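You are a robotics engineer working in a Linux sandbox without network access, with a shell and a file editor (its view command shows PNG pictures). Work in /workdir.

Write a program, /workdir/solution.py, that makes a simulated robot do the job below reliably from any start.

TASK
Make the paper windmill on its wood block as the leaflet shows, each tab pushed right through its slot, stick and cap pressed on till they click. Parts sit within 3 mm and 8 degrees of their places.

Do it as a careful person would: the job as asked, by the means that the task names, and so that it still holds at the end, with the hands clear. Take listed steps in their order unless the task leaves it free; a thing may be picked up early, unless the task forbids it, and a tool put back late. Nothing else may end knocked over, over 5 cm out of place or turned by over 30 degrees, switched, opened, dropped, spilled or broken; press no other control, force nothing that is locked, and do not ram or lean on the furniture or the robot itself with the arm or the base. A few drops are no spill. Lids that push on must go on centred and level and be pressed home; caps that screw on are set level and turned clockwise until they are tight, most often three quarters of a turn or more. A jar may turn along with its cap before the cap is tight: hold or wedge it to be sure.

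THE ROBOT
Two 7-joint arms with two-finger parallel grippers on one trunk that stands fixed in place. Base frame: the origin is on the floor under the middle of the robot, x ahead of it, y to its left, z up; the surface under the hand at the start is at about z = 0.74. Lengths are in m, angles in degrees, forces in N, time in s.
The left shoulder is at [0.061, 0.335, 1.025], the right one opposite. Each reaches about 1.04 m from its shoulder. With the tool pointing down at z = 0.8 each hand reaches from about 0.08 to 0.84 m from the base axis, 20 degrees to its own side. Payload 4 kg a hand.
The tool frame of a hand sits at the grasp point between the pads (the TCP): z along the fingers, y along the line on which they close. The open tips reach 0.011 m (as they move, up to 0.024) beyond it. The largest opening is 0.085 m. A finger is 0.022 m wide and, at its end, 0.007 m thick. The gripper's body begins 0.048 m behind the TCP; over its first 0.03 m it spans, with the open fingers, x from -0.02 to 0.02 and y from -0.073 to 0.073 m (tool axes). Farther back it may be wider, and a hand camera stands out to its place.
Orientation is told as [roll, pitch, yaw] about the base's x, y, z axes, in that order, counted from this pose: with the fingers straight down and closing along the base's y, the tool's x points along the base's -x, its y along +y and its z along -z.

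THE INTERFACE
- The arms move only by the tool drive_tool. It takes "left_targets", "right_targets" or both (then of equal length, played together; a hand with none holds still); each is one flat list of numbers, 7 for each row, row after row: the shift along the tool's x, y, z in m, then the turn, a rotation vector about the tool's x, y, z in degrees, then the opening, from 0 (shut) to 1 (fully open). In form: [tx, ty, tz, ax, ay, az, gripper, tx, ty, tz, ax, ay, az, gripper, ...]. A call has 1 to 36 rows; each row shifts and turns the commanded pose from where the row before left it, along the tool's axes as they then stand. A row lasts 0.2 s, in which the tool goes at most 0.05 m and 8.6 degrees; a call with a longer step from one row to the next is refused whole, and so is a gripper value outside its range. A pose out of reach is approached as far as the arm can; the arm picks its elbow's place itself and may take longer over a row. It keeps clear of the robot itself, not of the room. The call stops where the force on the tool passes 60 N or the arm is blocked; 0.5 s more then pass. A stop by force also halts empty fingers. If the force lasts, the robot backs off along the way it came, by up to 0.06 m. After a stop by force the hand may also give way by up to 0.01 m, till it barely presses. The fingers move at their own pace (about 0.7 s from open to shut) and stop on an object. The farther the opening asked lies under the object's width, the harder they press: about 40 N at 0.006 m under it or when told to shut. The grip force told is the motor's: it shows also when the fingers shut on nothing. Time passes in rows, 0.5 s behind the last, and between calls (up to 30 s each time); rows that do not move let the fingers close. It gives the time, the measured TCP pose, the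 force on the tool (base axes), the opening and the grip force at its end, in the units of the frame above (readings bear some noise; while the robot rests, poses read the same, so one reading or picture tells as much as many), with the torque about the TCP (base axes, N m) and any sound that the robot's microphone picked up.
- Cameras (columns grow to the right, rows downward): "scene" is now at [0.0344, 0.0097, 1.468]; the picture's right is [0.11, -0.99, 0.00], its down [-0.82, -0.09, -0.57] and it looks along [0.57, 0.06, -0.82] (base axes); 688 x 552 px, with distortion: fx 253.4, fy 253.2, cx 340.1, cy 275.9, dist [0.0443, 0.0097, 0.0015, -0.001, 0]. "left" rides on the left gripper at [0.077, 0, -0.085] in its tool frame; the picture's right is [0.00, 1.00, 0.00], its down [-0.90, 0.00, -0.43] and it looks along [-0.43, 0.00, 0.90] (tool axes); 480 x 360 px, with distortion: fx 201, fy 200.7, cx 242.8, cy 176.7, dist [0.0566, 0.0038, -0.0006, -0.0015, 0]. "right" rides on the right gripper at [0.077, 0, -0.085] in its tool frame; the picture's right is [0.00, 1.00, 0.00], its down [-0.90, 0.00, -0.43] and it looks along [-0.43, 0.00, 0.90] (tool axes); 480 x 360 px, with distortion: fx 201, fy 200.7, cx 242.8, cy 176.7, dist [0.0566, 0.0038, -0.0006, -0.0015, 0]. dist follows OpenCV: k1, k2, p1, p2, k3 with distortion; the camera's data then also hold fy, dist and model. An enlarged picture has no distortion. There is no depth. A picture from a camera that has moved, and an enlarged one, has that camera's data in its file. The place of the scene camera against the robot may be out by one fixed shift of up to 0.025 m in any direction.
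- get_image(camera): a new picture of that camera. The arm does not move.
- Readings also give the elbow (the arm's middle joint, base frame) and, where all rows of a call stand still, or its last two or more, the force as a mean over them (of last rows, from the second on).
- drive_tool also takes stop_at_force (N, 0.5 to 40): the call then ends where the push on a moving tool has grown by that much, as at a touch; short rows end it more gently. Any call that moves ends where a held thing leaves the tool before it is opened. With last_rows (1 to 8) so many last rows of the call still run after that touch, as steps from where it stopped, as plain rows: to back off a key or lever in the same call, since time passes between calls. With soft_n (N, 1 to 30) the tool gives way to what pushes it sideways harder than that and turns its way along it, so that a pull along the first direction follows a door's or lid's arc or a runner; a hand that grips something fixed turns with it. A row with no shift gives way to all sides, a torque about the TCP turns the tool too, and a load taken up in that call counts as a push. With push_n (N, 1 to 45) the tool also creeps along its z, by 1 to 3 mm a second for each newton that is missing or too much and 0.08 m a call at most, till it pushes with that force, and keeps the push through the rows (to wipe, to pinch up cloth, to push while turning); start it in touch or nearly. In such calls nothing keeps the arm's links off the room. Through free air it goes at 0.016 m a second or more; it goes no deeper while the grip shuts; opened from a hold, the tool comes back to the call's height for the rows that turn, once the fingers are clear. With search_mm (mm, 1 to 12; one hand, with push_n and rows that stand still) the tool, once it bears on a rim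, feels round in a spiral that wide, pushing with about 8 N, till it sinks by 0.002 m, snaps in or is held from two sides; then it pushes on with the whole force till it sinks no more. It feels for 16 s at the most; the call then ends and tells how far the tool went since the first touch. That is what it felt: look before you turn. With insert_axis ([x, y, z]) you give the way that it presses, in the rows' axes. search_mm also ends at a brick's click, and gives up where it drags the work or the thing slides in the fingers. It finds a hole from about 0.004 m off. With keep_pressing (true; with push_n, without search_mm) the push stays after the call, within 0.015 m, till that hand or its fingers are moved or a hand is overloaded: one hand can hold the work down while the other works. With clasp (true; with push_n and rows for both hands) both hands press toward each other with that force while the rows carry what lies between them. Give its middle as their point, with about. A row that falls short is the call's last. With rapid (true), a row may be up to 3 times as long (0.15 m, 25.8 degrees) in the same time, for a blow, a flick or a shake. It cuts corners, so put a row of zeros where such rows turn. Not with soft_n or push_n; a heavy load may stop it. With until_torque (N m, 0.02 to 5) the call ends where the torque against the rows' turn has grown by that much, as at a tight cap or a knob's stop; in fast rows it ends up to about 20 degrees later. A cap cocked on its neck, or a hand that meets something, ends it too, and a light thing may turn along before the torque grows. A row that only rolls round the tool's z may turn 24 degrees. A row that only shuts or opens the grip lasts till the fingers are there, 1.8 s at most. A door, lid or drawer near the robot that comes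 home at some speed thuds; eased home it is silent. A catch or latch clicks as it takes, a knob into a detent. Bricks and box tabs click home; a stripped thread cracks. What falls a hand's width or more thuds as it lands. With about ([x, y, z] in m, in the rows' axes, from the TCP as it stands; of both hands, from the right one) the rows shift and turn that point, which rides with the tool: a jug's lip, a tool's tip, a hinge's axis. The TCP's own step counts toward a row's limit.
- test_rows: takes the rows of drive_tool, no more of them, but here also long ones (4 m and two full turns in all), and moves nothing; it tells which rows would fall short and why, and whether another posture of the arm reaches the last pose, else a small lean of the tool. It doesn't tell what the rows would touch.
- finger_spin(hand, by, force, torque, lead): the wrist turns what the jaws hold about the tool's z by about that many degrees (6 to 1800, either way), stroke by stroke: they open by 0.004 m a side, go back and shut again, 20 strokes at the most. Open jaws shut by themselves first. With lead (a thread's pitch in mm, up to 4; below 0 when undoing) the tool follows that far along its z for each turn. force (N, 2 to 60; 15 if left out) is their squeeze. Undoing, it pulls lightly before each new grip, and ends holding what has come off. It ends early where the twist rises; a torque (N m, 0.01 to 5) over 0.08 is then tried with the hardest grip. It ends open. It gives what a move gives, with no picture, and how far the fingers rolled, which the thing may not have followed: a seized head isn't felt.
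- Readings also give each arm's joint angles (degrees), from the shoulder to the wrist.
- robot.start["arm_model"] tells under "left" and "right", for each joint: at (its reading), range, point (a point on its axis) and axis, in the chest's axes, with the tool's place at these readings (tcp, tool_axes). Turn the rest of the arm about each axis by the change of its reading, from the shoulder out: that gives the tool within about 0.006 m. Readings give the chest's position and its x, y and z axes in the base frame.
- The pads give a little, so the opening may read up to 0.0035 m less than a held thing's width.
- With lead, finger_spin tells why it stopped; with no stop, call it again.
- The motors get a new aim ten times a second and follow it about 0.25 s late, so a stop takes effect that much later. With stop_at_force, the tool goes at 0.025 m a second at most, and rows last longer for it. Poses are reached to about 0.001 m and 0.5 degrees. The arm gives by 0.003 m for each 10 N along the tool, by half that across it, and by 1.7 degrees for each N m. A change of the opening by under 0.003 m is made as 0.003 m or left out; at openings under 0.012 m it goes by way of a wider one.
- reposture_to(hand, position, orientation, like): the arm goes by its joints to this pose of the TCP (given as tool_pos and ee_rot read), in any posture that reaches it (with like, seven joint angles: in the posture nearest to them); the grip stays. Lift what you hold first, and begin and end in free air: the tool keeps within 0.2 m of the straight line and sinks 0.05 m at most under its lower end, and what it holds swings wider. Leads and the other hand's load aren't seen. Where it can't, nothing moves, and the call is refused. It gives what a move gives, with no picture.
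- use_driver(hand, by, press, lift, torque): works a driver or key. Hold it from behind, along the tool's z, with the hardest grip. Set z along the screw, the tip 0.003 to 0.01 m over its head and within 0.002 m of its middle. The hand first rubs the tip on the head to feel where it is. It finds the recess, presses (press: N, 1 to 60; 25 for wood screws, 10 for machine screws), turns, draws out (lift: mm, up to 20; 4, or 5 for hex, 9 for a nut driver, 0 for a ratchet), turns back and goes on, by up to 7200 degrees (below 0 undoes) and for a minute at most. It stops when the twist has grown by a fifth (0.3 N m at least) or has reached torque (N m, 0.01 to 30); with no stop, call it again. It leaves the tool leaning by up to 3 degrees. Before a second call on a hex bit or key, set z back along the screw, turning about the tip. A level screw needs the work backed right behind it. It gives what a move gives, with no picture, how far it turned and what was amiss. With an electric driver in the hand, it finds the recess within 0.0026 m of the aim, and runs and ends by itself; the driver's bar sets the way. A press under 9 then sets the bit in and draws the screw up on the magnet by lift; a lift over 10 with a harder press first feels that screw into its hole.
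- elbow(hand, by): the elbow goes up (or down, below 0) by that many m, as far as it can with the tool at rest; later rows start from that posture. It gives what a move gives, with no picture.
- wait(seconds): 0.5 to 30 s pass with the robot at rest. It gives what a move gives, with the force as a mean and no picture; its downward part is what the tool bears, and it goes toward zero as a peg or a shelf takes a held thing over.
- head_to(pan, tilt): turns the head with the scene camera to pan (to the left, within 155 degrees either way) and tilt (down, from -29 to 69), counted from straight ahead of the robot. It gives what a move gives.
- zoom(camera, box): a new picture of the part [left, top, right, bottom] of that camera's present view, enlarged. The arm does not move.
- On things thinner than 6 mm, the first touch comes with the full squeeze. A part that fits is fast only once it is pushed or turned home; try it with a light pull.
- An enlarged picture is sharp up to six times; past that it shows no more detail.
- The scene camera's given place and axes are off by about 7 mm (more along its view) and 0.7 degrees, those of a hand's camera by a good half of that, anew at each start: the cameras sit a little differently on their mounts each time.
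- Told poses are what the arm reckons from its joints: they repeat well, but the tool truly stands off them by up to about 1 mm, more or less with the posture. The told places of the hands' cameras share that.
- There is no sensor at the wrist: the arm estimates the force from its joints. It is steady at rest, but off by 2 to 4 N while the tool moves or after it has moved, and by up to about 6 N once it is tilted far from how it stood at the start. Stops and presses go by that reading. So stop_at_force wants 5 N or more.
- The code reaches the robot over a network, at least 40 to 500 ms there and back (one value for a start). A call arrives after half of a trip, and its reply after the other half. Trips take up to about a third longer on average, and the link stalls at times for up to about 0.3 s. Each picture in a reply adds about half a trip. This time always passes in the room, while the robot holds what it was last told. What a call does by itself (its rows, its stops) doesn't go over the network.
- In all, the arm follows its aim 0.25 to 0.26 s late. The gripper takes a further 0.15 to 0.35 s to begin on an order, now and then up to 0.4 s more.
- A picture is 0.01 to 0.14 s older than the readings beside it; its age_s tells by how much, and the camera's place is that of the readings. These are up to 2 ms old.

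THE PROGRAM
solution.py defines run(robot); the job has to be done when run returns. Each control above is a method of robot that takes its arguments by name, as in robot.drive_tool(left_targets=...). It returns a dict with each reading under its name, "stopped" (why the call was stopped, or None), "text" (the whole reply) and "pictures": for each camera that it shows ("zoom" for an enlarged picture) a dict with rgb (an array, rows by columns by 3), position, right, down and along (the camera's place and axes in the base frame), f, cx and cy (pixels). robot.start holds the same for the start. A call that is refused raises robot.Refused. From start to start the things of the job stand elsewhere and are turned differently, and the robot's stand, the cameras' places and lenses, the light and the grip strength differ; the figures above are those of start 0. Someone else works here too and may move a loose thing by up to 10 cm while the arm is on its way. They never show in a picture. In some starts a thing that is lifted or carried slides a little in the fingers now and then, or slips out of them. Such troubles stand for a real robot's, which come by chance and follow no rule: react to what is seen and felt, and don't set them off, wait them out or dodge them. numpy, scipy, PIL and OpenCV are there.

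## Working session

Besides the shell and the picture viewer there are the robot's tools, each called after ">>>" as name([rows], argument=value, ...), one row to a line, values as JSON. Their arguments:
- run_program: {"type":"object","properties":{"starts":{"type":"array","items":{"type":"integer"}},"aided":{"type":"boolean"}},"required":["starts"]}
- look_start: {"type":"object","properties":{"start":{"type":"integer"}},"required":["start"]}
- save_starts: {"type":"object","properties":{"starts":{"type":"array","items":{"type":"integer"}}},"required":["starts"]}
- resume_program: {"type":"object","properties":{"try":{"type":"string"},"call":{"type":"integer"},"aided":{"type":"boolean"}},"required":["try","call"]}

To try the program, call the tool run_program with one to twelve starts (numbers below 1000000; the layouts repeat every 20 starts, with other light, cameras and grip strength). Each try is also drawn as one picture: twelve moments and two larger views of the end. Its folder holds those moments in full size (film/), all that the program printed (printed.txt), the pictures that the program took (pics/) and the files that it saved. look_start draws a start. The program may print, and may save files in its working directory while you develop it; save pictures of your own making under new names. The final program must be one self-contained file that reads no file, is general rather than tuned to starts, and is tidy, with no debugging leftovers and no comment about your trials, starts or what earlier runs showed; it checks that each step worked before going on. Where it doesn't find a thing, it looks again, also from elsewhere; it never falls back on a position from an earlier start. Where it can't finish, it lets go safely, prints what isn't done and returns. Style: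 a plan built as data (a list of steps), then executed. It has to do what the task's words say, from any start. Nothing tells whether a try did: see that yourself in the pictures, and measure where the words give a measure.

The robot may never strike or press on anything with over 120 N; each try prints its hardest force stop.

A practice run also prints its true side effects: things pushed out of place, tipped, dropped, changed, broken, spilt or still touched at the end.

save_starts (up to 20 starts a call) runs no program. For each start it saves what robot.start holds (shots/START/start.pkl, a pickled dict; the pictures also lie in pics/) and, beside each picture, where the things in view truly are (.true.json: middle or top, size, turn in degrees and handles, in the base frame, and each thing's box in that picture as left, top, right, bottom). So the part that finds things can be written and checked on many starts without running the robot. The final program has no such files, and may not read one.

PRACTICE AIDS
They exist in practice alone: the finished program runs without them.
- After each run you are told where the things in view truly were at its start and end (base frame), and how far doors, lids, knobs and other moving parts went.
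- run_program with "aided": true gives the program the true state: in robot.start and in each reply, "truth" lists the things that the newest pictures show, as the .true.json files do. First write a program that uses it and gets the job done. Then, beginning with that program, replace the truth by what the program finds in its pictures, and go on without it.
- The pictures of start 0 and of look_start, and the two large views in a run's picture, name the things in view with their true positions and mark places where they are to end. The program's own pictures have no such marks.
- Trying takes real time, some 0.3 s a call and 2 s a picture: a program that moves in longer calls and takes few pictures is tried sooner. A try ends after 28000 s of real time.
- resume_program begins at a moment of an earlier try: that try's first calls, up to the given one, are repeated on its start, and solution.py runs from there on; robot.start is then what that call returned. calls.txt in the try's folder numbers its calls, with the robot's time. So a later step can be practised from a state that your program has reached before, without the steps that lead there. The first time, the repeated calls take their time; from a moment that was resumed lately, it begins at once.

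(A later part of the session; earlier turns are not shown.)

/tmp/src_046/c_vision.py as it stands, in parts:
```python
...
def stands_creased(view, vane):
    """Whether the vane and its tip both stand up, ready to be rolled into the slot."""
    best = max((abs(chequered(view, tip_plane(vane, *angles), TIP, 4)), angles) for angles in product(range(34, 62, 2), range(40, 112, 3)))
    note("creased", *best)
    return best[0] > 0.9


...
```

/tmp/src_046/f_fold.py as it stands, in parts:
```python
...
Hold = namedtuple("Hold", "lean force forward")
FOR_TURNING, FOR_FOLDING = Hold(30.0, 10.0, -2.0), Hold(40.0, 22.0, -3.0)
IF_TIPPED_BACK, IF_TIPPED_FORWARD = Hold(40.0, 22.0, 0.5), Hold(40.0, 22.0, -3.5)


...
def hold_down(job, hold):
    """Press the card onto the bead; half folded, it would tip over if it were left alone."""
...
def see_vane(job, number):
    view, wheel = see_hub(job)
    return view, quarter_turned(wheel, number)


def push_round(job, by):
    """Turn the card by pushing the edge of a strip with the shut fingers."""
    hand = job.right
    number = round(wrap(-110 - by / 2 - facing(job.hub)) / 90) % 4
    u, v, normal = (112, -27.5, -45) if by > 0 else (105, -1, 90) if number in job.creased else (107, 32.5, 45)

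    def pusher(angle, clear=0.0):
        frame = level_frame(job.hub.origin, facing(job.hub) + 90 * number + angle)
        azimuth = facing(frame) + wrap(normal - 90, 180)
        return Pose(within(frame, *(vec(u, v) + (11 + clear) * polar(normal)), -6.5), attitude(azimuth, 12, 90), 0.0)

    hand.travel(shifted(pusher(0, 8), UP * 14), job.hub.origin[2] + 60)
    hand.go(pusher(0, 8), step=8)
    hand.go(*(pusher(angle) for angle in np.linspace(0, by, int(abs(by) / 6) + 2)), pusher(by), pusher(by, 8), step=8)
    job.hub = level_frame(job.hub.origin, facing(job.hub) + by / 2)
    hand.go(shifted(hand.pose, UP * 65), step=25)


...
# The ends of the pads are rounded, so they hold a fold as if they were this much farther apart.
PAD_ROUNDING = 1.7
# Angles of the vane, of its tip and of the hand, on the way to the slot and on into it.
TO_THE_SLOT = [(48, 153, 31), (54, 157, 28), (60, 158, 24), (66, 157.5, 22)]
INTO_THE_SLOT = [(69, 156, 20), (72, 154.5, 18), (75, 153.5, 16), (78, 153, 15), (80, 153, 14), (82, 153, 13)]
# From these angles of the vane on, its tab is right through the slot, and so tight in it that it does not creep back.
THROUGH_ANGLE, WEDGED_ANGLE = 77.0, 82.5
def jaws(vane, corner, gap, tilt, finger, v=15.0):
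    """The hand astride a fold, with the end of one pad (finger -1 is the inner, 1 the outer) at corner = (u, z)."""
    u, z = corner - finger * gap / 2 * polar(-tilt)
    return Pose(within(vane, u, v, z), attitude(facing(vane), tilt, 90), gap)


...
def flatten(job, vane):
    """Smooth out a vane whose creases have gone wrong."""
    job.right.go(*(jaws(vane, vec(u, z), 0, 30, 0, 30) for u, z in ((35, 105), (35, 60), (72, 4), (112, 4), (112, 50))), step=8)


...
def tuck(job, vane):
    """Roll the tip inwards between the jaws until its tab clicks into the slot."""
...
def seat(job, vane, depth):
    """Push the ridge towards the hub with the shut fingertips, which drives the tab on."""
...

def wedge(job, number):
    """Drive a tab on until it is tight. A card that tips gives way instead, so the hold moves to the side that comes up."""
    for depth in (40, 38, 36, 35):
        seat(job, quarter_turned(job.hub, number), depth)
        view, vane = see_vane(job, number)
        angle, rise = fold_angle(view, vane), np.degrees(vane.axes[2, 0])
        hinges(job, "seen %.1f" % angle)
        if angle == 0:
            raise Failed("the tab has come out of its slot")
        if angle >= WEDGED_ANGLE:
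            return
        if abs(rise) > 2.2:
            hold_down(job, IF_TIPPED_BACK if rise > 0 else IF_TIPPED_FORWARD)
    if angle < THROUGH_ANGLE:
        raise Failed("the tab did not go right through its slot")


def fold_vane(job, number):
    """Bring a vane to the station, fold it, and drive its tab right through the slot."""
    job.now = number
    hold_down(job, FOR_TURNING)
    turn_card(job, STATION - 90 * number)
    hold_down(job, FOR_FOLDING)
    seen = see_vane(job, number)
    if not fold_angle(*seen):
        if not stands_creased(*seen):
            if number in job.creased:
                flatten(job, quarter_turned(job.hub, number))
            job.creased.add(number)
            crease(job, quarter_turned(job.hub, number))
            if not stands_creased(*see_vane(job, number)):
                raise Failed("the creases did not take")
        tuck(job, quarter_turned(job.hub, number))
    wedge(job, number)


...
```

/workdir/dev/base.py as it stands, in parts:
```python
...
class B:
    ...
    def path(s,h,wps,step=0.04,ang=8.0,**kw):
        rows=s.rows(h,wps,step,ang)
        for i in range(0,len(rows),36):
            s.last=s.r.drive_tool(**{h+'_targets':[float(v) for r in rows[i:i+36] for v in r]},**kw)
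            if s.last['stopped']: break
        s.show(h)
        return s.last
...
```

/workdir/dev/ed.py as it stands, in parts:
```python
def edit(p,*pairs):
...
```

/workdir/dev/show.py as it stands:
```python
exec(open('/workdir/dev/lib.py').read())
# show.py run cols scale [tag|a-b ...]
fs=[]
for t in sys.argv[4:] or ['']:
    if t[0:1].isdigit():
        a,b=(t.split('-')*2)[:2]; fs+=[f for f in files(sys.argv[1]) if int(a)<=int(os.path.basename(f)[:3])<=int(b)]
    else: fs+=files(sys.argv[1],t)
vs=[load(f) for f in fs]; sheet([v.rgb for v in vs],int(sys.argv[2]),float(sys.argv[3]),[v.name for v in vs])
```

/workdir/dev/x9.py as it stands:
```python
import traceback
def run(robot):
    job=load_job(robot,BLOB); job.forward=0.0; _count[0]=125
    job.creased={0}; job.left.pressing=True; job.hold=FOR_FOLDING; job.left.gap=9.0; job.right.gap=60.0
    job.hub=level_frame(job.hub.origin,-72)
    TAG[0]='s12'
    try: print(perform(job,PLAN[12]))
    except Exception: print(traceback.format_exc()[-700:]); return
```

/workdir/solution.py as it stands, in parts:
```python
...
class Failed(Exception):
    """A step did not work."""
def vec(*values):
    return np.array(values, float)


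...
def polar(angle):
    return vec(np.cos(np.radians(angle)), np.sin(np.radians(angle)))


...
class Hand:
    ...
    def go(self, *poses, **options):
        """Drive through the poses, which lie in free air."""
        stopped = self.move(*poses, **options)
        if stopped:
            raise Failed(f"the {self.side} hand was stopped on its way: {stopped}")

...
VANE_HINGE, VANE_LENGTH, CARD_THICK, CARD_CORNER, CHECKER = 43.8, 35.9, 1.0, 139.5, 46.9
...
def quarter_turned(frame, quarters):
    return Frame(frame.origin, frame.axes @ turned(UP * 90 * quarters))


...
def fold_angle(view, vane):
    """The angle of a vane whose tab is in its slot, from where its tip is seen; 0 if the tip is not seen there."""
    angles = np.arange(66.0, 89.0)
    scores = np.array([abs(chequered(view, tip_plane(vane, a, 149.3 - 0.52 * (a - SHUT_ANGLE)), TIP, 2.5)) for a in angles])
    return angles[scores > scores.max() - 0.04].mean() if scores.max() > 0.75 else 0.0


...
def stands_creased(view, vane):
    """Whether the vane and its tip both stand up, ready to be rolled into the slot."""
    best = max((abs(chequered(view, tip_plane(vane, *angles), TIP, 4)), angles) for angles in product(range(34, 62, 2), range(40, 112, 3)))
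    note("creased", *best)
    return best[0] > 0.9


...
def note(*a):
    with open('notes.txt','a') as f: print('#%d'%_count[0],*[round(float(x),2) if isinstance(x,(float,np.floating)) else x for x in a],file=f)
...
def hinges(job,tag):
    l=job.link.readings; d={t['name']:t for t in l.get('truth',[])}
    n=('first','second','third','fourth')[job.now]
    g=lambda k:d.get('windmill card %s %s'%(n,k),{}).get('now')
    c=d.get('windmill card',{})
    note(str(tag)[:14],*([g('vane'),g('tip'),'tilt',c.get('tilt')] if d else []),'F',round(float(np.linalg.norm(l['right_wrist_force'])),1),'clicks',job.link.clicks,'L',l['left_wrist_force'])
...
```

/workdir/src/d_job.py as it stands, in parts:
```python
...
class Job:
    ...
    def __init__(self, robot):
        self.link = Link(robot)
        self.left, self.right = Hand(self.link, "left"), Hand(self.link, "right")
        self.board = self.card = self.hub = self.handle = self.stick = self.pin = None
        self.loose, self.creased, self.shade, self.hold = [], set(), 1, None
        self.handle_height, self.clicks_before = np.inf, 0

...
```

```bash
cd /workdir; grep -n '^def \|^# ---' src/e_card.py src/f_fold.py | head -50; python3 - <<'E'
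import sys; sys.path.insert(0,'dev')
from ed import edit
edit('src/f_fold.py',
("""IF_TIPPED_BACK, IF_TIPPED_FORWARD = Hold(40.0, 22.0, 0.5), Hold(40.0, 22.0, -3.5)
""",""),
("""def push_round(job, by):""",
'''def hold_level(job, number, seen=None):
    """Hold the card for folding, and see a vane. A hold off the bead's middle tips it, so it moves to the side that is up."""
    for _ in range(3):
        if seen is not None:
            rise = np.degrees(seen[1].axes[2, 0])
            if -0.8 < rise < 2.4:
                break
            job.forward = np.clip(job.forward + np.clip(1.4 * (rise - 1.2), -2, 3), -1.5, 4.5)
            note("level", rise, job.forward)
        hold_down(job, FOR_FOLDING._replace(forward=FOR_FOLDING.forward + job.forward))
        seen = see_vane(job, number)
    return seen


def push_round(job, by):'''))
edit('src/d_job.py',("self.loose, self.creased, self.shade, self.hold = [], set(), 1, None","self.loose, self.creased, self.shade, self.hold, self.forward = [], set(), 1, None, 0.0"))
edit('src/f_fold.py',
(("def wedge(job, number):","def fold_vane"),'''def wedge(job, number):
    """Drive a tab on until it is tight."""
    for depth in (40, 38, 36, 35):
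        seat(job, quarter_turned(job.hub, number), depth)
        seen = see_vane(job, number)
        angle = fold_angle(*seen)
        hinges(job, "seen %.1f" % angle)
        if angle == 0:
            raise Failed("the tab has come out of its slot")
        if angle >= WEDGED_ANGLE:
            return
        hold_level(job, number, seen)
    if angle < THROUGH_ANGLE:
        raise Failed("the tab did not go right through its slot")


'''),
("""    hold_down(job, FOR_FOLDING)
    seen = see_vane(job, number)
""","""    seen = hold_level(job, number)
"""),
("""                flatten(job, quarter_turned(job.hub, number))
""","""                flatten(job, quarter_turned(job.hub, number))
                hinges(job, "flat")
"""))
E
cat runs/047_start93/notes.txt | cut -c1-160; dev/mk.sh dev/x9.py runs/046_start93/job_s11.pkl; grep -c hold_level solution.py
```

```text
src/e_card.py:3:# ---------------------------------------------------------------- the card onto the pin
src/e_card.py:9:def under_rim(card, azimuth, tilt, depth, lift):
src/e_card.py:17:def see_card(view, guess, level=True):
src/e_card.py:24:def look_at_pad(job, radius):
src/e_card.py:28:def clear_card(job):
src/e_card.py:38:def take_card(job):
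src/e_card.py:57:def overlook(job):
src/e_card.py:62:def thread_card(job):
src/e_card.py:98:def see_threaded_card(job):
src/f_fold.py:3:# ---------------------------------------------------------------- turning the card on the pin
src/f_fold.py:14:def clamp_pose(job, hold):
src/f_fold.py:20:def stand_by(job):
src/f_fold.py:25:def hold_down(job, hold):
src/f_fold.py:45:def let_up(job):
src/f_fold.py:52:def measure_card(job):
src/f_fold.py:63:def see_hub(job):
src/f_fold.py:76:def see_vane(job, number):
src/f_fold.py:81:def push_round(job, by):
src/f_fold.py:99:def turn_card(job, azimuth):
src/f_fold.py:111:# ---------------------------------------------------------------- folding
src/f_fold.py:122:def jaws(vane, corner, gap, tilt, finger, v=15.0):
src/f_fold.py:128:def jaws_round(vane, vane_angle, tip_angle, tilt, width):
src/f_fold.py:140:def flatten(job, vane):
src/f_fold.py:145:def crease(job, vane):
src/f_fold.py:165:def tuck(job, vane):
src/f_fold.py:185:def seat(job, vane, depth):
src/f_fold.py:202:def wedge(job, number):
src/f_fold.py:219:def fold_vane(job, number):
src/f_fold.py:238:# ---------------------------------------------------------------- finishing
src/f_fold.py:240:def loose_tabs(angles, least=THROUGH_ANGLE - 2):
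src/f_fold.py:245:def true_up(job):
src/f_fold.py:258:def see_wheel(job):
src/f_fold.py:266:def press_cap(job):
src/f_fold.py:270:def check_windmill(job):
#128 clamp [ 0.36  0.24 -2.01] [-1.8  1.7 10. ] 8.0 [  42.   49.   15.   83.  -54.   36. -102.] 0.26
#130 wheel [ 1.02 -1.01 -3.05 -0.79 -0.82] 0.68
#130 to turn 2.82
#133 clamp [ 1.52 -0.37 -2.88] [-4.6  4.2 21.8] 8.0 [ 27.  48.  -4.  93. -75.  23. -72.] 0.15
#135 wheel [ 0.8  -0.15 -4.03 -1.68  0.04] 0.72
#135 creased 0.68 (60, 82)
#138 A 38.6 5.9 tilt 18 F 2.1 clicks 1 L [-4.0, 4.1, 21.4]
#140 B 40.1 6.9 tilt 22 F 4.6 clicks 1 L [-4.7, 4.6, 21.7]
#141 C- 19.8 5.1 tilt 5 F 2.2 clicks 1 L [-1.8, 1.6, 18.6]
#143 wheel [ 0.4  -0.75 -4.32 -1.67 -0.41] 0.71
#143 creased 0.69 (60, 82)
#143 Trying to fold vane 1 and push its tab through its slot: the creases did not take.
#146 clamp [ 1.16 -0.34 -2.14] [-2.3  1.5  9.8] 8.0 [  41.   48.   14.   83.  -54.   35. -102.] 0.25
#147 wheel [-0.29  0.04 -2.74 -0.98  1.23] 0.68
#147 to turn 1.98
#150 clamp [ 1.42 -0.81 -2.92] [-3.7  5.  21. ] 8.0 [ 26.  48.  -5.  93. -74.  23. -72.] 0.15
#151 wheel [ 0.69 -0.1  -5.41 -2.13 -0.13] 0.72
#151 creased 0.69 (56, 76)
#154 A 39.8 5.6 tilt 16 F 4.0 clicks 1 L [-4.0, 5.3, 22.2]
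#156 B 34.6 13.6 tilt 24 F 3.9 clicks 1 L [-3.7, 5.7, 21.5]
#157 C- 12.1 5.8 tilt 24 F 2.8 clicks 1 L [-1.8, 4.8, 20.3]
#159 wheel [  0.22   3.02   5.29   0.33 -22.34] 0.19
#159 Trying to fold vane 1 and push its tab through its slot: the card on the pin was not found.
#162 clamp [ 0.51 -0.28 -3.19] [-4.1  2.   9.6] 8.0 [  41.   48.   14.   83.  -54.   35. -102.] 0.25
#163 wheel [ -1.38   2.1    5.73  -1.22 -20.54] 0.2
#163 Trying to fold vane 1 and push its tab through its slot: the card on the pin was not found.
#164 wheel [  0.85   1.89   3.48  -6.33 -21.22] 0.2
#164 Trying to fold vane 1 and push its tab through its slot: the card on the pin was not found.
#164 False
3
```

>>> resume_program(try="046_start93", call=125, aided=true)

```text
start 93: the program ran to its end; ended at 431 s after 75 calls; force stops 0; side effects: pw wheel is still touched; picture: runs/048_start93/film.png
truly, at the start (base frame, m): hub bead middle [0.454, 0.387, 0.757], turned 140.0 degrees; hub bead middle [0.719, 0.405, 0.757], turned -89.0 degrees; windmill card middle [0.575, 0.115, 0.776], turned -45.0 degrees; pinned stick middle [0.577, 0.28, 0.781], turned 0.0 degrees; pin cap middle [0.686, 0.336, 0.76], turned -21.0 degrees; windmill card fourth tip middle [0.521, 0.029, 0.776], turned to -0.0 degrees (shut 149.0, open 0.0); windmill card fourth vane middle [0.561, 0.043, 0.776], turned to -0.0 degrees (shut 80.0, open 0.0); windmill card third vane middle [0.503, 0.129, 0.776], turned to -0.0 degrees (shut 80.0, open 0.0); paper windmill board middle [0.575, -0.005, 0.765], turned -90.0 degrees; windmill card third tip middle [0.489, 0.169, 0.776], turned to -0.0 degrees (shut 149.0, open 0.0); windmill card first tip middle [0.661, 0.061, 0.776], turned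 to -0.0 degrees (shut 149.0, open 0.0); windmill card first vane middle [0.647, 0.101, 0.776], turned to -0.0 degrees (shut 80.0, open 0.0); windmill card second vane middle [0.589, 0.187, 0.776], turned to -0.0 degrees (shut 80.0, open 0.0); bamboo handle middle [0.575, -0.298, 0.791], turned -90.0 degrees; windmill card second tip middle [0.629, 0.202, 0.776], turned to -0.0 degrees (shut 149.0, open 0.0)
truly, at the end (base frame, m): hub bead middle [0.454, 0.387, 0.757], turned 140.0 degrees; windmill card middle [0.578, -0.126, 0.805], turned -75.0 degrees; pinned stick middle [0.576, -0.187, 0.809], turned -91.0 degrees; pin cap middle [0.686, 0.336, 0.76], turned -21.0 degrees; windmill card third vane middle [0.523, -0.077, 0.804], turned to -0.2 degrees (shut 80.0, open 0.0); windmill card second vane middle [0.627, -0.071, 0.804], turned to -0.1 degrees (shut 80.0, open 0.0); windmill card first tip middle [0.621, -0.199, 0.847], turned to 6.0 degrees (shut 149.0, open 0.0); windmill card first vane middle [0.632, -0.17, 0.818], turned to 44.3 degrees (shut 80.0, open 0.0); windmill card fourth vane middle [0.529, -0.181, 0.806], turned to 0.9 degrees (shut 80.0, open 0.0); windmill card third tip middle [0.531, -0.036, 0.803], turned to -0.0 degrees (shut 149.0, open 0.0); windmill card second tip middle [0.669, -0.079, 0.804], turned to -0.0 degrees (shut 149.0, open 0.0); windmill card fourth tip middle [0.488, -0.173, 0.807], turned to -0.3 degrees (shut 149.0, open 0.0); paper windmill board middle [0.575, -0.005, 0.765], turned -90.0 degrees; bamboo handle middle [0.575, -0.299, 0.791], turned -90.0 degrees; paper windmill leaflet middle [0.915, -0.087, 0.873], turned -77.0 degrees
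truly, parts that move: windmill card fourth tip turns from 149 (shut) to 0 (open) degrees: -0 at the start, -0.4 to -0 on the way, -0.3 at the end; windmill card fourth vane turns from 80 (shut) to 0 (open) degrees: -0 at the start, -0 to 1.1 on the way, 0.9 at the end; windmill card third vane turns from 80 (shut) to 0 (open) degrees: -0 at the start, -0.2 to -0 on the way, -0.2 at the end; windmill card third tip turns from 149 (shut) to 0 (open) degrees: -0 at the start, -0 to -0 on the way, -0 at the end; windmill card first tip turns from 149 (shut) to 0 (open) degrees: -0 at the start, -0 to 7.3 on the way, 6 at the end; windmill card first vane turns from 80 (shut) to 0 (open) degrees: -0 at the start, -0 to 98.5 on the way, 44.3 at the end; windmill card second vane turns from 80 (shut) to 0 (open) degrees: -0 at the start, -0.1 to -0 on the way, -0.1 at the end; windmill card second tip turns from 149 (shut) to 0 (open) degrees: -0 at the start, -0 to -0 on the way, -0 at the end
Trying to fold vane 1 and push its tab through its slot: the creases did not take.
Trying to fold vane 1 and push its tab through its slot: the creases did not take.
Trying to fold vane 1 and push its tab through its slot: the creases did not take.
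Trying to fold vane 1 and push its tab through its slot: the creases did not take.
False
```

```bash
cd /workdir; cat runs/048_start93/notes.txt | cut -c1-160
```

```text
#128 clamp [-0.02  0.18 -2.11] [-1.   2.9  9.9] 8.0 [  42.   48.   15.   84.  -55.   35. -102.] 0.25
#130 wheel [ 0.68 -1.05 -2.84 -1.43 -0.66] 0.67
#130 to turn 2.67
#133 clamp [ 1.91 -0.05 -2.68] [-5.5  2.8 22.3] 8.0 [ 27.  48.  -4.  93. -74.  24. -73.] 0.16
#134 wheel [ 1.59 -0.14 -3.99 -1.2   0.8 ] 0.73
#134 level 4.16 3.0
#137 clamp [ 1.71 -0.36 -2.57] [-5.8  6.1 22.1] 8.3 [ 27.  48.  -4.  92. -74.  23. -72.] 0.15
#139 wheel [ 0.6   0.03 -1.8  -0.57  0.02] 0.73
#139 creased 0.64 (60, 76)
#140 flat 10.0 2.9 tilt 2 F 1.6 clicks 1 L [-5.4, 6.1, 22.1]
#142 A 65.4 7.3 tilt 3 F 2.7 clicks 1 L [-5.0, 5.4, 20.4]
#144 B 98.5 5.8 tilt 3 F 2.2 clicks 1 L [-4.9, 5.8, 21.6]
#145 C- 47.5 5.8 tilt 2 F 2.3 clicks 1 L [-4.8, 5.6, 21.5]
#147 wheel [-0.16  0.24 -2.14 -0.4  -0.4 ] 0.69
#147 creased 0.77 (60, 85)
#147 Trying to fold vane 1 and push its tab through its slot: the creases did not take.
#150 clamp [ 0.57 -0.64 -2.12] [-1.3  1.3 10.2] 8.0 [  41.   48.   14.   84.  -55.   35. -101.] 0.25
#151 wheel [-0.82  0.37 -2.77 -1.04  0.58] 0.63
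#151 to turn 1.66
#154 clamp [ 1.03  0.05 -2.35] [-3.8  2.6 20.7] 8.0 [ 27.  48.  -4.  92. -73.  23. -73.] 0.15
#155 wheel [ 0.61 -0.32 -2.95 -0.86 -0.02] 0.68
#155 level 3.07 4.5
#158 clamp [ 1.67 -1.05 -2.42] [-4.4  6.1 23.5] 8.0 [ 27.  48.  -5.  92. -73.  23. -73.] 0.15
#159 wheel [ 0.27 -0.47 -1.27 -0.39  0.06] 0.68
#159 creased 0.7 (60, 76)
#160 flat 20.9 3.1 tilt 1 F 2.8 clicks 1 L [-4.1, 5.8, 23.2]
#162 A 65.7 7.0 tilt 1 F 1.9 clicks 1 L [-4.1, 5.6, 22.7]
#164 B 97.1 6.1 tilt 1 F 3.0 clicks 1 L [-4.2, 5.5, 22.7]
#165 C- 46.5 6.1 tilt 1 F 2.7 clicks 1 L [-3.9, 5.3, 22.6]
#167 wheel [ 0.23 -0.16 -0.65 -0.3  -1.71] 0.67
#167 creased 0.64 (60, 85)
#167 Trying to fold vane 1 and push its tab through its slot: the creases did not take.
#170 clamp [ 0.68 -1.24 -1.94] [-2.1  1.5  9.5] 8.0 [  41.   48.   14.   84.  -54.   35. -102.] 0.25
#171 wheel [-1.95  1.78 -1.89 -1.01  0.14] 0.66
#171 to turn 3.2
#174 clamp [ 0.86 -1.49 -2.21] [-6.   4.5 21. ] 8.3 [ 26.  48.  -6.  92. -74.  22. -72.] 0.15
#176 wheel [ 2.01 -1.5  -0.44 -0.44  0.11] 0.68
#176 creased 0.63 (36, 43)
#177 flat 20.9 3.1 tilt 1 F 1.4 clicks 1 L [-6.0, 4.4, 21.3]
#179 A 66.4 7.1 tilt 1 F 1.4 clicks 1 L [-5.5, 3.5, 21.0]
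#181 B 96.7 6.1 tilt 1 F 0.8 clicks 1 L [-5.8, 3.7, 20.9]
#182 C- 46.1 6.1 tilt 1 F 2.6 clicks 1 L [-5.7, 3.6, 21.1]
#184 wheel [-0.36 -0.35 -0.69 -0.48  0.12] 0.7
#184 creased 0.65 (60, 85)
#184 Trying to fold vane 1 and push its tab through its slot: the creases did not take.
#187 clamp [ 0.97 -0.6  -2.19] [-1.3  2.4 10.6] 8.0 [  41.   49.   14.   83.  -53.   35. -103.] 0.25
#188 wheel [-1.01  0.87 -2.64 -0.67 -0.35] 0.65
#188 to turn 3.31
#191 clamp [ 1.22 -0.14 -2.55] [-6.1  5.3 22.5] 8.0 [ 26.  48.  -6.  92. -72.  22. -74.] 0.15
#192 wheel [ 1.28 -0.79 -1.81 -0.61  0.19] 0.69
#192 creased 0.73 (60, 79)
#193 flat 19.3 3.1 tilt 2 F 2.0 clicks 1 L [-5.9, 5.1, 22.9]
#195 A 65.3 6.8 tilt 2 F 2.8 clicks 1 L [-5.8, 4.9, 22.5]
#197 B 95.0 6.1 tilt 2 F 1.6 clicks 1 L [-5.9, 4.8, 22.6]
#198 C- 44.3 6.2 tilt 2 F 2.0 clicks 1 L [-5.6, 4.8, 22.5]
#200 wheel [-0.05  0.02 -1.45 -0.55 -2.22] 0.7
#200 creased 0.66 (36, 40)
#200 Trying to fold vane 1 and push its tab through its slot: the creases did not take.
#200 False
```

```bash
cd /workdir; python3 - <<'E'
import sys; sys.path.insert(0,'dev')
from ed import edit
edit('src/f_fold.py',
(("def flatten(job, vane):","def tuck("),'''def from_outside(vane, v, *corners):
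    return [jaws(vane, np.array(corner), 60, 35, 1, v) for corner in corners]


def lift_tip(job, vane):
    """Raise the tip of a vane that is still flat and stiff, from below with the outer finger."""
    job.right.go(*from_outside(vane, 15, (140, 40), (137, -14)), step=25)
    job.right.go(*from_outside(vane, 15, (122, -14), (121.5, -1.5),
                               *(TIP_HINGE + 50 * polar(t) - 14 * polar(55) for t in (20, 35, 55)), TIP_HINGE + 36 * polar(75)), step=7)


def smooth_and_lift_tip(job, vane):
    """Smooth out a vane whose creases have gone wrong, and hold it down with one finger while the other raises its tip."""
    hand = job.right
    hand.go(*(jaws(vane, vec(u, z), 0, 30, 0, 30) for u, z in ((35, 105), (35, 60), (72, 4), (112, 4), (112, 75))), step=8)
    hinges(job, "flat")
    hand.go(*(jaws(vane, vec(u, z), 55, 35, -1) for u, z in ((100, 80), (100, 80), (76, 35), (75, 3))), step=8)
    hinges(job, "down")
    hand.go(*(jaws(vane, vec(75, 3), gap, tilt, -1) for gap, tilt in ((10, 35), (10, 35), (10, 5), (10, 5))), step=3, turn=4)
    hinges(job, "pinched")
    hand.go(*(jaws(vane, TIP_HINGE + 36 * polar(t), gap, tilt, 1) for t, gap, tilt in ((78, 20, 10), (85, 45, 35))), step=6, turn=5)
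    hinges(job, "raised")


def crease(job, vane):
    """Bend the raised tip right over, and then the vane, with the outer finger."""
    hand, hinge = job.right, vec(VANE_HINGE, 0)
    hand.go(*from_outside(vane, 15, *(TIP_HINGE + 36 * polar(t) for t in (95, 115, 125))), step=7)
    hinges(job, "A")
    # For the vane the hand moves aside, so that the raised tab passes by the gripper's body.
    hand.go(*from_outside(vane, 15, *(TIP_HINGE + 36 * polar(t) for t in (100, 75))),
            *from_outside(vane, 25, (94, 10)), *from_outside(vane, 36, (83, -7)), step=10)
    hand.go(*from_outside(vane, 36, (72, -7), (69, 0), *(hinge + 32 * polar(t) - 12 * polar(55) for t in (30, 55)),
                          *(hinge + 21 * polar(t) for t in (75, 99))), step=6)
    hinges(job, "B")
    hand.go(*from_outside(vane, 36, (65, 17), (95, 25), (95, 65)), step=14)
    hinges(job, "C-")


'''),
("""PAD_ROUNDING = 1.7
""","""PAD_ROUNDING = 1.7
# Where the hinge of a tip is, as (u, z), while the tip is being bent up.
TIP_HINGE = vec(VANE_HINGE + VANE_LENGTH, 5)
"""),
(("            if number in job.creased:\n                flatten","            if not stands_creased(*see_vane"),
"""            lift = smooth_and_lift_tip if number in job.creased else lift_tip
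            job.creased.add(number)
            lift(job, quarter_turned(job.hub, number))
            crease(job, quarter_turned(job.hub, number))
"""))
E
sed -i 's/job.forward=0.0; _count\[0\]=125/job.forward=0.0; _count[0]=142/' dev/x9.py; dev/mk.sh dev/x9.py runs/046_start93/job_s11.pkl; grep -c smooth_and solution.py
```

```text
2
```

>>> resume_program(try="046_start93", call=142, aided=true)

```text
start 93: the program ran to its end; ended at 385 s after 41 calls; force stops 0; side effects: pw wheel is still touched; picture: runs/049_start93/film.png
truly, at the start (base frame, m): hub bead middle [0.454, 0.387, 0.757], turned 140.0 degrees; hub bead middle [0.719, 0.405, 0.757], turned -89.0 degrees; windmill card middle [0.575, 0.115, 0.776], turned -45.0 degrees; pinned stick middle [0.577, 0.28, 0.781], turned 0.0 degrees; pin cap middle [0.686, 0.336, 0.76], turned -21.0 degrees; windmill card fourth tip middle [0.521, 0.029, 0.776], turned to -0.0 degrees (shut 149.0, open 0.0); windmill card fourth vane middle [0.561, 0.043, 0.776], turned to -0.0 degrees (shut 80.0, open 0.0); windmill card third vane middle [0.503, 0.129, 0.776], turned to -0.0 degrees (shut 80.0, open 0.0); paper windmill board middle [0.575, -0.005, 0.765], turned -90.0 degrees; windmill card third tip middle [0.489, 0.169, 0.776], turned to -0.0 degrees (shut 149.0, open 0.0); windmill card first tip middle [0.661, 0.061, 0.776], turned to -0.0 degrees (shut 149.0, open 0.0); windmill card first vane middle [0.647, 0.101, 0.776], turned to -0.0 degrees (shut 80.0, open 0.0); windmill card second vane middle [0.589, 0.187, 0.776], turned to -0.0 degrees (shut 80.0, open 0.0); bamboo handle middle [0.575, -0.298, 0.791], turned -90.0 degrees; windmill card second tip middle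 [0.629, 0.202, 0.776], turned to -0.0 degrees (shut 149.0, open 0.0)
truly, at the end (base frame, m): hub bead middle [0.454, 0.387, 0.757], turned 140.0 degrees; windmill card middle [0.578, -0.126, 0.805], turned -66.0 degrees; pinned stick middle [0.576, -0.187, 0.809], turned -91.0 degrees; pin cap middle [0.686, 0.336, 0.76], turned -21.0 degrees; windmill card first tip middle [0.613, -0.148, 0.826], turned to 146.2 degrees (shut 149.0, open 0.0); windmill card first vane middle [0.634, -0.151, 0.822], turned to 84.6 degrees (shut 80.0, open 0.0); windmill card third vane middle [0.516, -0.087, 0.805], turned to -0.2 degrees (shut 80.0, open 0.0); windmill card second vane middle [0.617, -0.064, 0.804], turned to -0.0 degrees (shut 80.0, open 0.0); windmill card fourth vane middle [0.539, -0.188, 0.806], turned to 0.9 degrees (shut 80.0, open 0.0); windmill card third tip middle [0.517, -0.044, 0.804], turned to -0.0 degrees (shut 149.0, open 0.0); windmill card second tip middle [0.66, -0.065, 0.804], turned to -0.0 degrees (shut 149.0, open 0.0); windmill card fourth tip middle [0.496, -0.187, 0.807], turned to -0.4 degrees (shut 149.0, open 0.0); paper windmill board middle [0.575, -0.005, 0.765], turned -90.0 degrees; bamboo handle middle [0.575, -0.298, 0.791], turned -90.0 degrees; paper windmill leaflet middle [0.915, -0.087, 0.873], turned -77.0 degrees
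truly, parts that move: windmill card fourth tip turns from 149 (shut) to 0 (open) degrees: -0 at the start, -0.4 to -0 on the way, -0.4 at the end; windmill card fourth vane turns from 80 (shut) to 0 (open) degrees: -0 at the start, -0 to 1.1 on the way, 0.9 at the end; windmill card third vane turns from 80 (shut) to 0 (open) degrees: -0 at the start, -0.2 to -0 on the way, -0.2 at the end; windmill card third tip turns from 149 (shut) to 0 (open) degrees: -0 at the start, -0 to -0 on the way, -0 at the end; windmill card first tip turns from 149 (shut) to 0 (open) degrees: -0 at the start, -0 to 154.1 on the way, 146.2 at the end; windmill card first vane turns from 80 (shut) to 0 (open) degrees: -0 at the start, -0 to 99 on the way, 84.6 at the end; windmill card second vane turns from 80 (shut) to 0 (open) degrees: -0 at the start, -0 to -0 on the way, -0 at the end; windmill card second tip turns from 149 (shut) to 0 (open) degrees: -0 at the start, -0 to -0 on the way, -0 at the end
True
```

```bash
cd /workdir; cat runs/049_start93/notes.txt | cut -c1-160
```

```text
#145 clamp [ 0.84 -0.53 -2.2 ] [-3.   2.9 10.2] 8.0 [  41.   48.   14.   84.  -55.   35. -101.] 0.25
#147 wheel [ 1.49 -0.86 -2.29 -0.63  0.63] 0.66
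#147 to turn 1.37
#150 clamp [ 2.2  -1.02 -2.72] [-4.9  5.8 23.4] 8.0 [ 27.  48.  -5.  93. -74.  23. -72.] 0.15
#152 wheel [ 1.02 -0.37 -2.95 -1.15 -0.11] 0.71
#152 level 3.16 2.75
#155 clamp [ 1.87 -0.16 -2.75] [-4.3  6.2 22.3] 8.0 [ 27.  48.  -5.  92. -74.  22. -73.] 0.15
#156 wheel [ 0.11 -0.31 -2.54 -0.54  0.62] 0.7
#156 level 2.58 4.5
#159 clamp [ 1.51 -0.64 -2.37] [-3.5  4.  20.9] 8.0 [ 27.  48.  -5.  92. -74.  23. -73.] 0.15
#161 wheel [ 0.14  0.52 -1.09 -0.18  0.1 ] 0.68
#161 creased 0.65 (60, 79)
#163 flat 19.4 3.4 tilt 1 F 1.5 clicks 1 L [-3.3, 3.9, 21.7]
#164 down 7.1 3.5 tilt 1 F 1.6 clicks 1 L [-3.5, 4.0, 22.5]
#165 pinched 11.1 67.1 tilt 0 F 2.1 clicks 1 L [-3.1, 3.2, 20.8]
#166 raised 34.2 34.8 tilt 1 F 2.2 clicks 1 L [-3.5, 3.9, 21.1]
#167 A 54.9 72.6 tilt 0 F 4.2 clicks 1 L [-3.2, 3.2, 20.6]
#169 B 99.0 34.7 tilt 2 F 1.1 clicks 1 L [-3.3, 3.6, 21.8]
#170 C- 47.9 34.7 tilt 1 F 1.7 clicks 1 L [-3.3, 3.7, 22.2]
#172 wheel [-0.48 -0.13 -0.85 -0.41  0.47] 0.68
#172 creased 0.92 (44, 40)
#174 C 48.7 139.7 tilt 1 F 3.4 clicks 1 L [-3.2, 3.5, 22.2]
#175 ((66, 157.5, 2 69.4 154.1 tilt 0 F 2.6 clicks 1 L [-3.2, 3.3, 22.0]
#176 ((69, 156, 20) 70.3 153.8 tilt 1 F 3.0 clicks 2 L [-3.5, 3.8, 21.8]
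#180 seat 40.0 84.8 146.1 tilt 1 F 9.5 clicks 2 L [-3.7, 3.5, 20.7]
#180    at [46.35 24.79 32.27] [6.04 2.62 6.9 ] [-3.7  3.5 20.7]
#183 wheel [ 0.67  0.07 -1.31 -0.1   4.34] 0.59
#183 seen 84.5 84.6 146.2 tilt 1 F 2.1 clicks 2 L [-2.8, 2.4, 21.9]
#183 True
```

```bash
cd /workdir; python3 - <<'E'
import sys; sys.path.insert(0,'dev')
from ed import edit
edit('src/f_fold.py',
(("def lift_tip(job, vane):","def tuck("),'''def crease_tip(job, vane):
    """Bend up the tip of a vane that is still flat and stiff, from below with the outer finger."""
    hand, hinge = job.right, vec(VANE_HINGE + VANE_LENGTH, 5)
    hand.go(*from_outside(vane, 15, (140, 40), (137, -14)), step=25)
    hand.go(*from_outside(vane, 15, (122, -14), (121.5, -1.5), *(hinge + 50 * polar(t) - 14 * polar(55) for t in (20, 35, 55)),
                          *(hinge + 36 * polar(t) for t in (75, 95, 115, 125))), step=7)
    hinges(job, "A")
    hand.go(*from_outside(vane, 15, *(hinge + 36 * polar(t) for t in (100, 75))), step=10)


def crease_tip_again(job, vane):
    """Smooth out a vane whose creases have gone wrong, and hold it down with one finger while the other bends up its tip."""
    hand = job.right
    hand.go(*(jaws(vane, vec(u, z), 0, 30, 0, 30) for u, z in ((35, 105), (35, 60), (72, 4), (112, 4), (112, 75))), step=8)
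    hinges(job, "flat")
    hand.go(*(jaws(vane, vec(u, z), 55, 35, -1) for u, z in ((100, 80), (100, 80), (76, 35), (75, 2))), step=8)
    hinges(job, "down")
    hand.go(*(jaws(vane, vec(75, 2), gap, tilt, -1) for gap, tilt in ((10, 35), (10, 35), (10, -14), (10, -14))), step=3, turn=4)
    hinges(job, "pinched")
    hand.go(*[jaws(vane, vec(72, 12), 35, 35, -1)] * 2, step=5, turn=5)
    hinges(job, "let go")


def crease_vane(job, vane):
    """Bend up the vane from below; the hand moves aside for it, so that the raised tab passes by the gripper's body."""
    hand, hinge = job.right, vec(VANE_HINGE, 0)
    hand.go(*from_outside(vane, 25, (94, 10)), *from_outside(vane, 36, (83, -7)), step=10)
    hand.go(*from_outside(vane, 36, (72, -7), (69, 0), *(hinge + 32 * polar(t) - 12 * polar(55) for t in (30, 55)),
                          *(hinge + 21 * polar(t) for t in (75, 99))), step=6)
    hinges(job, "B")
    hand.go(*from_outside(vane, 36, (65, 17), (95, 25), (95, 65)), step=14)
    hinges(job, "C-")


'''),
("""# Where the hinge of a tip is, as (u, z), while the tip is being bent up.
TIP_HINGE = vec(VANE_HINGE + VANE_LENGTH, 5)
""",""),
(("            lift = smooth_and","            if not stands_creased(*see_vane"),
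"""            vane, again = quarter_turned(job.hub, number), number in job.creased
            job.creased.add(number)
            (crease_tip_again if again else crease_tip)(job, vane)
            crease_vane(job, vane)
"""))
edit('src/c_vision.py',("range(40, 112, 3)","range(34, 112, 3)"))
E
dev/mk.sh dev/x9.py runs/046_start93/job_s11.pkl; sed -n '/^def fold_vane/,/^# ---/p' src/f_fold.py
```

```text
def fold_vane(job, number):
    """Bring a vane to the station, fold it, and drive its tab right through the slot."""
    job.now = number
    hold_down(job, FOR_TURNING)
    turn_card(job, STATION - 90 * number)
    seen = hold_level(job, number)
    if not fold_angle(*seen):
        if not stands_creased(*seen):
            vane, again = quarter_turned(job.hub, number), number in job.creased
            job.creased.add(number)
            (crease_tip_again if again else crease_tip)(job, vane)
            crease_vane(job, vane)
            if not stands_creased(*see_vane(job, number)):
                raise Failed("the creases did not take")
        tuck(job, quarter_turned(job.hub, number))
    wedge(job, number)


# ---------------------------------------------------------------- finishing
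```

>>> resume_program(try="046_start93", call=142, aided=true)

```text
start 93: the program ran to its end; ended at 377 s after 36 calls; force stops 0; side effects: pw wheel is still touched; picture: runs/050_start93/film.png
truly, at the start (base frame, m): hub bead middle [0.454, 0.387, 0.757], turned 140.0 degrees; hub bead middle [0.719, 0.405, 0.757], turned -89.0 degrees; windmill card middle [0.575, 0.115, 0.776], turned -45.0 degrees; pinned stick middle [0.577, 0.28, 0.781], turned 0.0 degrees; pin cap middle [0.686, 0.336, 0.76], turned -21.0 degrees; windmill card fourth tip middle [0.521, 0.029, 0.776], turned to -0.0 degrees (shut 149.0, open 0.0); windmill card fourth vane middle [0.561, 0.043, 0.776], turned to -0.0 degrees (shut 80.0, open 0.0); windmill card third vane middle [0.503, 0.129, 0.776], turned to -0.0 degrees (shut 80.0, open 0.0); paper windmill board middle [0.575, -0.005, 0.765], turned -90.0 degrees; windmill card third tip middle [0.489, 0.169, 0.776], turned to -0.0 degrees (shut 149.0, open 0.0); windmill card first tip middle [0.661, 0.061, 0.776], turned to -0.0 degrees (shut 149.0, open 0.0); windmill card first vane middle [0.647, 0.101, 0.776], turned to -0.0 degrees (shut 80.0, open 0.0); windmill card second vane middle [0.589, 0.187, 0.776], turned to -0.0 degrees (shut 80.0, open 0.0); bamboo handle middle [0.575, -0.298, 0.791], turned -90.0 degrees; windmill card second tip middle [0.629, 0.202, 0.776], turned to -0.0 degrees (shut 149.0, open 0.0)
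truly, at the end (base frame, m): hub bead middle [0.454, 0.387, 0.757], turned 140.0 degrees; hub bead middle [0.577, -0.126, 0.798], turned 178.0 degrees; windmill card middle [0.578, -0.126, 0.805], turned -69.0 degrees; pinned stick middle [0.576, -0.187, 0.809], turned -91.0 degrees; pin cap middle [0.686, 0.336, 0.76], turned -21.0 degrees; windmill card first tip middle [0.611, -0.15, 0.827], turned to 146.2 degrees (shut 149.0, open 0.0); windmill card first vane middle [0.632, -0.154, 0.823], turned to 84.6 degrees (shut 80.0, open 0.0); windmill card third vane middle [0.518, -0.083, 0.803], turned to -0.2 degrees (shut 80.0, open 0.0); windmill card second vane middle [0.62, -0.066, 0.803], turned to -0.0 degrees (shut 80.0, open 0.0); windmill card fourth vane middle [0.535, -0.185, 0.807], turned to 0.9 degrees (shut 80.0, open 0.0); windmill card third tip middle [0.522, -0.041, 0.802], turned to -0.0 degrees (shut 149.0, open 0.0); windmill card second tip middle [0.663, -0.069, 0.804], turned to -0.0 degrees (shut 149.0, open 0.0); windmill card fourth tip middle [0.493, -0.182, 0.807], turned to -0.4 degrees (shut 149.0, open 0.0); paper windmill board middle [0.575, -0.005, 0.765], turned -90.0 degrees; bamboo handle middle [0.575, -0.298, 0.791], turned -90.0 degrees; paper windmill leaflet middle [0.915, -0.087, 0.873], turned -77.0 degrees
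truly, parts that move: windmill card fourth tip turns from 149 (shut) to 0 (open) degrees: -0 at the start, -0.4 to -0 on the way, -0.4 at the end; windmill card fourth vane turns from 80 (shut) to 0 (open) degrees: -0 at the start, -0 to 1 on the way, 0.9 at the end; windmill card third vane turns from 80 (shut) to 0 (open) degrees: -0 at the start, -0.2 to -0 on the way, -0.2 at the end; windmill card third tip turns from 149 (shut) to 0 (open) degrees: -0 at the start, -0 to -0 on the way, -0 at the end; windmill card first tip turns from 149 (shut) to 0 (open) degrees: -0 at the start, -0 to 154.1 on the way, 146.2 at the end; windmill card first vane turns from 80 (shut) to 0 (open) degrees: -0 at the start, -0 to 96.7 on the way, 84.6 at the end; windmill card second vane turns from 80 (shut) to 0 (open) degrees: -0 at the start, -0 to -0 on the way, -0 at the end; windmill card second tip turns from 149 (shut) to 0 (open) degrees: -0 at the start, -0 to -0 on the way, -0 at the end
True
```

```bash
cd /workdir; cat runs/050_start93/notes.txt | cut -c1-160; grep -n 'wheel\|not found\|saved s19' -B0 runs/046_start84/notes.txt | tail -3;  sed -n '/saved s19/,$p' runs/046_start84/notes.txt | cut -c1-150 | head -20; ls runs/046_start84/v | tail -18 | tr '\n' ' '
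```

```text
#145 clamp [ 0.84 -0.43 -2.  ] [-2.7  2.7  9.8] 8.0 [  41.   48.   14.   84.  -55.   35. -101.] 0.25
#147 wheel [ 1.43 -0.84 -1.94 -0.95  0.43] 0.66
#147 to turn 1.57
#150 clamp [ 1.98 -0.49 -2.71] [-3.4  5.1 21.5] 8.0 [ 27.  48.  -4.  93. -74.  23. -73.] 0.15
#152 wheel [ 1.15 -0.46 -3.95 -1.41  0.4 ] 0.72
#152 level 4.19 3.0
#155 clamp [ 1.68 -0.87 -2.17] [-2.9  3.1 20.7] 8.0 [ 27.  48.  -5.  92. -74.  23. -73.] 0.15
#157 wheel [-0.    0.14 -1.96 -0.54 -0.  ] 0.71
#157 creased 0.71 (60, 73)
#159 flat 18.0 2.9 tilt 2 F 2.7 clicks 1 L [-2.9, 3.5, 22.4]
#160 down 5.2 2.9 tilt 2 F 3.2 clicks 1 L [-2.9, 3.6, 22.9]
#161 pinched 4.7 93.9 tilt 1 F 1.5 clicks 1 L [-2.3, 3.0, 22.3]
#162 let go 17.3 40.7 tilt 2 F 1.6 clicks 1 L [-2.7, 3.5, 23.0]
#164 B 96.7 41.0 tilt 3 F 2.4 clicks 1 L [-2.7, 3.3, 22.5]
#165 C- 47.4 41.0 tilt 2 F 1.6 clicks 1 L [-2.2, 2.7, 22.0]
#167 wheel [-0.19  0.22 -2.18 -0.31  0.31] 0.68
#167 creased 1.0 (44, 43)
#169 C 46.5 144.0 tilt 2 F 2.3 clicks 1 L [-2.4, 2.9, 22.3]
#170 ((66, 157.5, 2 69.4 154.1 tilt 1 F 3.5 clicks 1 L [-2.2, 2.3, 20.4]
#171 ((69, 156, 20) 70.3 153.8 tilt 2 F 3.8 clicks 2 L [-3.3, 3.4, 22.2]
#175 seat 40.0 84.8 146.1 tilt 1 F 13.1 clicks 2 L [-4.7, 4.5, 22.7]
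#175    at [46.43 23.38 33.03] [8.13 3.   9.8 ] [-4.7  4.5 22.7]
#178 wheel [ 0.19 -0.15 -1.39 -0.35  1.45] 0.61
#178 seen 85.5 84.6 146.2 tilt 2 F 0.5 clicks 2 L [-3.8, 3.1, 22.4]
#178 True
146:#290 Trying to put the cap on the pin: the cap was not found.
--
161:#348 wheel [-0.01 -0.09 -0.18  0.88  0.05] 0.77
#283 == saved s19 t 599.6
#290 Trying to put the cap on the pin: the cap was not found.
#297 turn 4.99 -35.0 55.0
#302 take [-0.04 -0.55  0.32] 15.6
#311 turn 4.35 -35.0 55.0
#317 take [ 0.04  0.35 -0.56] 15.2
#330 take [ 0.74 -0.65  0.08] 15.6
#335 held [0.45 1.58 0.  ] 168.14
#337 entered -0.24 [-0.04 -0.77 -5.24] [ 1.3 -0.7  0.2]
#338 down False [ 0.01 -0.69  2.49] [ 0.9 -0.3  3.3] 5
#341 on pin [(array([-0.18, -0.12,  0.  ]), np.float64(187.84))]
#341 == saved s20 t 726.7
#344 press 5 [0.75 0.26 0.45] [-0.7  3.1  9.6] 6
#345 pressed [ 0.58  1.32 31.2 ]
#345 == saved s21 t 733.9
#346 == saved s22 t 735.8
#348 wheel [-0.01 -0.09 -0.18  0.88  0.05] 0.77
#348 angles [82.5 82.  82.5 82.5]
#348 on pin [(array([ 0.32, -0.15,  0.  ]), np.float64(165.6))]
#350 == saved s23 t 746.9
254_s16.pkl 255_s16.pkl 260_s18.pkl 262_s19.pkl 268_s19.pkl 277_s19.pkl 283_s19.pkl 285_s20.pkl 288_s20.pkl 289_s20.pkl 290_s20.pkl 294_s20.pkl 297_s20.pkl 311_s20.pkl 326_s20.pkl 335_s20.pkl 341_s20.pkl 348_s23.pkl 
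```

```bash
cd /workdir; python3 dev/show.py 046_start84 3 0.9 285-297; grep -E '^(28[4-9]|29[0-7]) ' runs/046_start84/log.txt | cut -c1-140
```

```text
284 s20 603.9 l 15 [ 423.5  372.8 1020.8] [-0.1, 14.3, 90.2] w 0.0852 F [-0.2, -0.6, 0.3] J [-29  13 -13  99 -11  73 110] E [ 138  379 1435]
286 s20 610.3 l 20 [473.4 419.1 942.6] [-21.7, -2.3, -114.6] w 0.0688 F [0.8, -0.9, 1.4] J [  7  36  22  82  -2  83 -51] E [ 309  304 1363] 
287 s20 614.1 l 15 [500.3 444.1 803.5] [-0.1, 37.2, -30.3] w 0.062 F [1.1, -1.7, 0.4] J [  19   64   45   72  -14   83 -129] E [ 423  214 12
291 s20 617.1 l 5 [500.8 444.  896. ] [-0.1, 37.0, -30.4] w 0.062 F [0.4, -2.3, -0.4] J [  19   57   47   69  -10   92 -127] E [ 397  219 12
292 s20 622.0 l 20 [450.5 398.4 977.7] [3.2, -11.0, 174.8] w 0.0748 F [0.9, -0.2, 0.5] J [-8 24  3 90 -1 77 16] E [ 228  360 1409] 
293 s20 625.4 l 13 [ 423.5  373.3 1020.2] [0.1, 13.7, 90.0] w 0.0848 F [0.4, -0.3, 0.2] J [-30  13 -14  99 -10  73 109] E [ 139  381 1435] 
295 s20 632.2 l 20 [473.4 462.7 938.6] [-21.4, 2.1, -120.3] w 0.0688 F [0.5, -1.5, 0.0] J [  6  34  22  85   4  76 -47] E [ 299  311 1370] 
296 s20 635.8 l 14 [499.1 507.4 804.1] [-0.1, 37.3, -45.0] w 0.062 F [1.1, -0.9, 1.0] J [  17   61   43   79   -6   70 -118] E [ 416  226 12
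```

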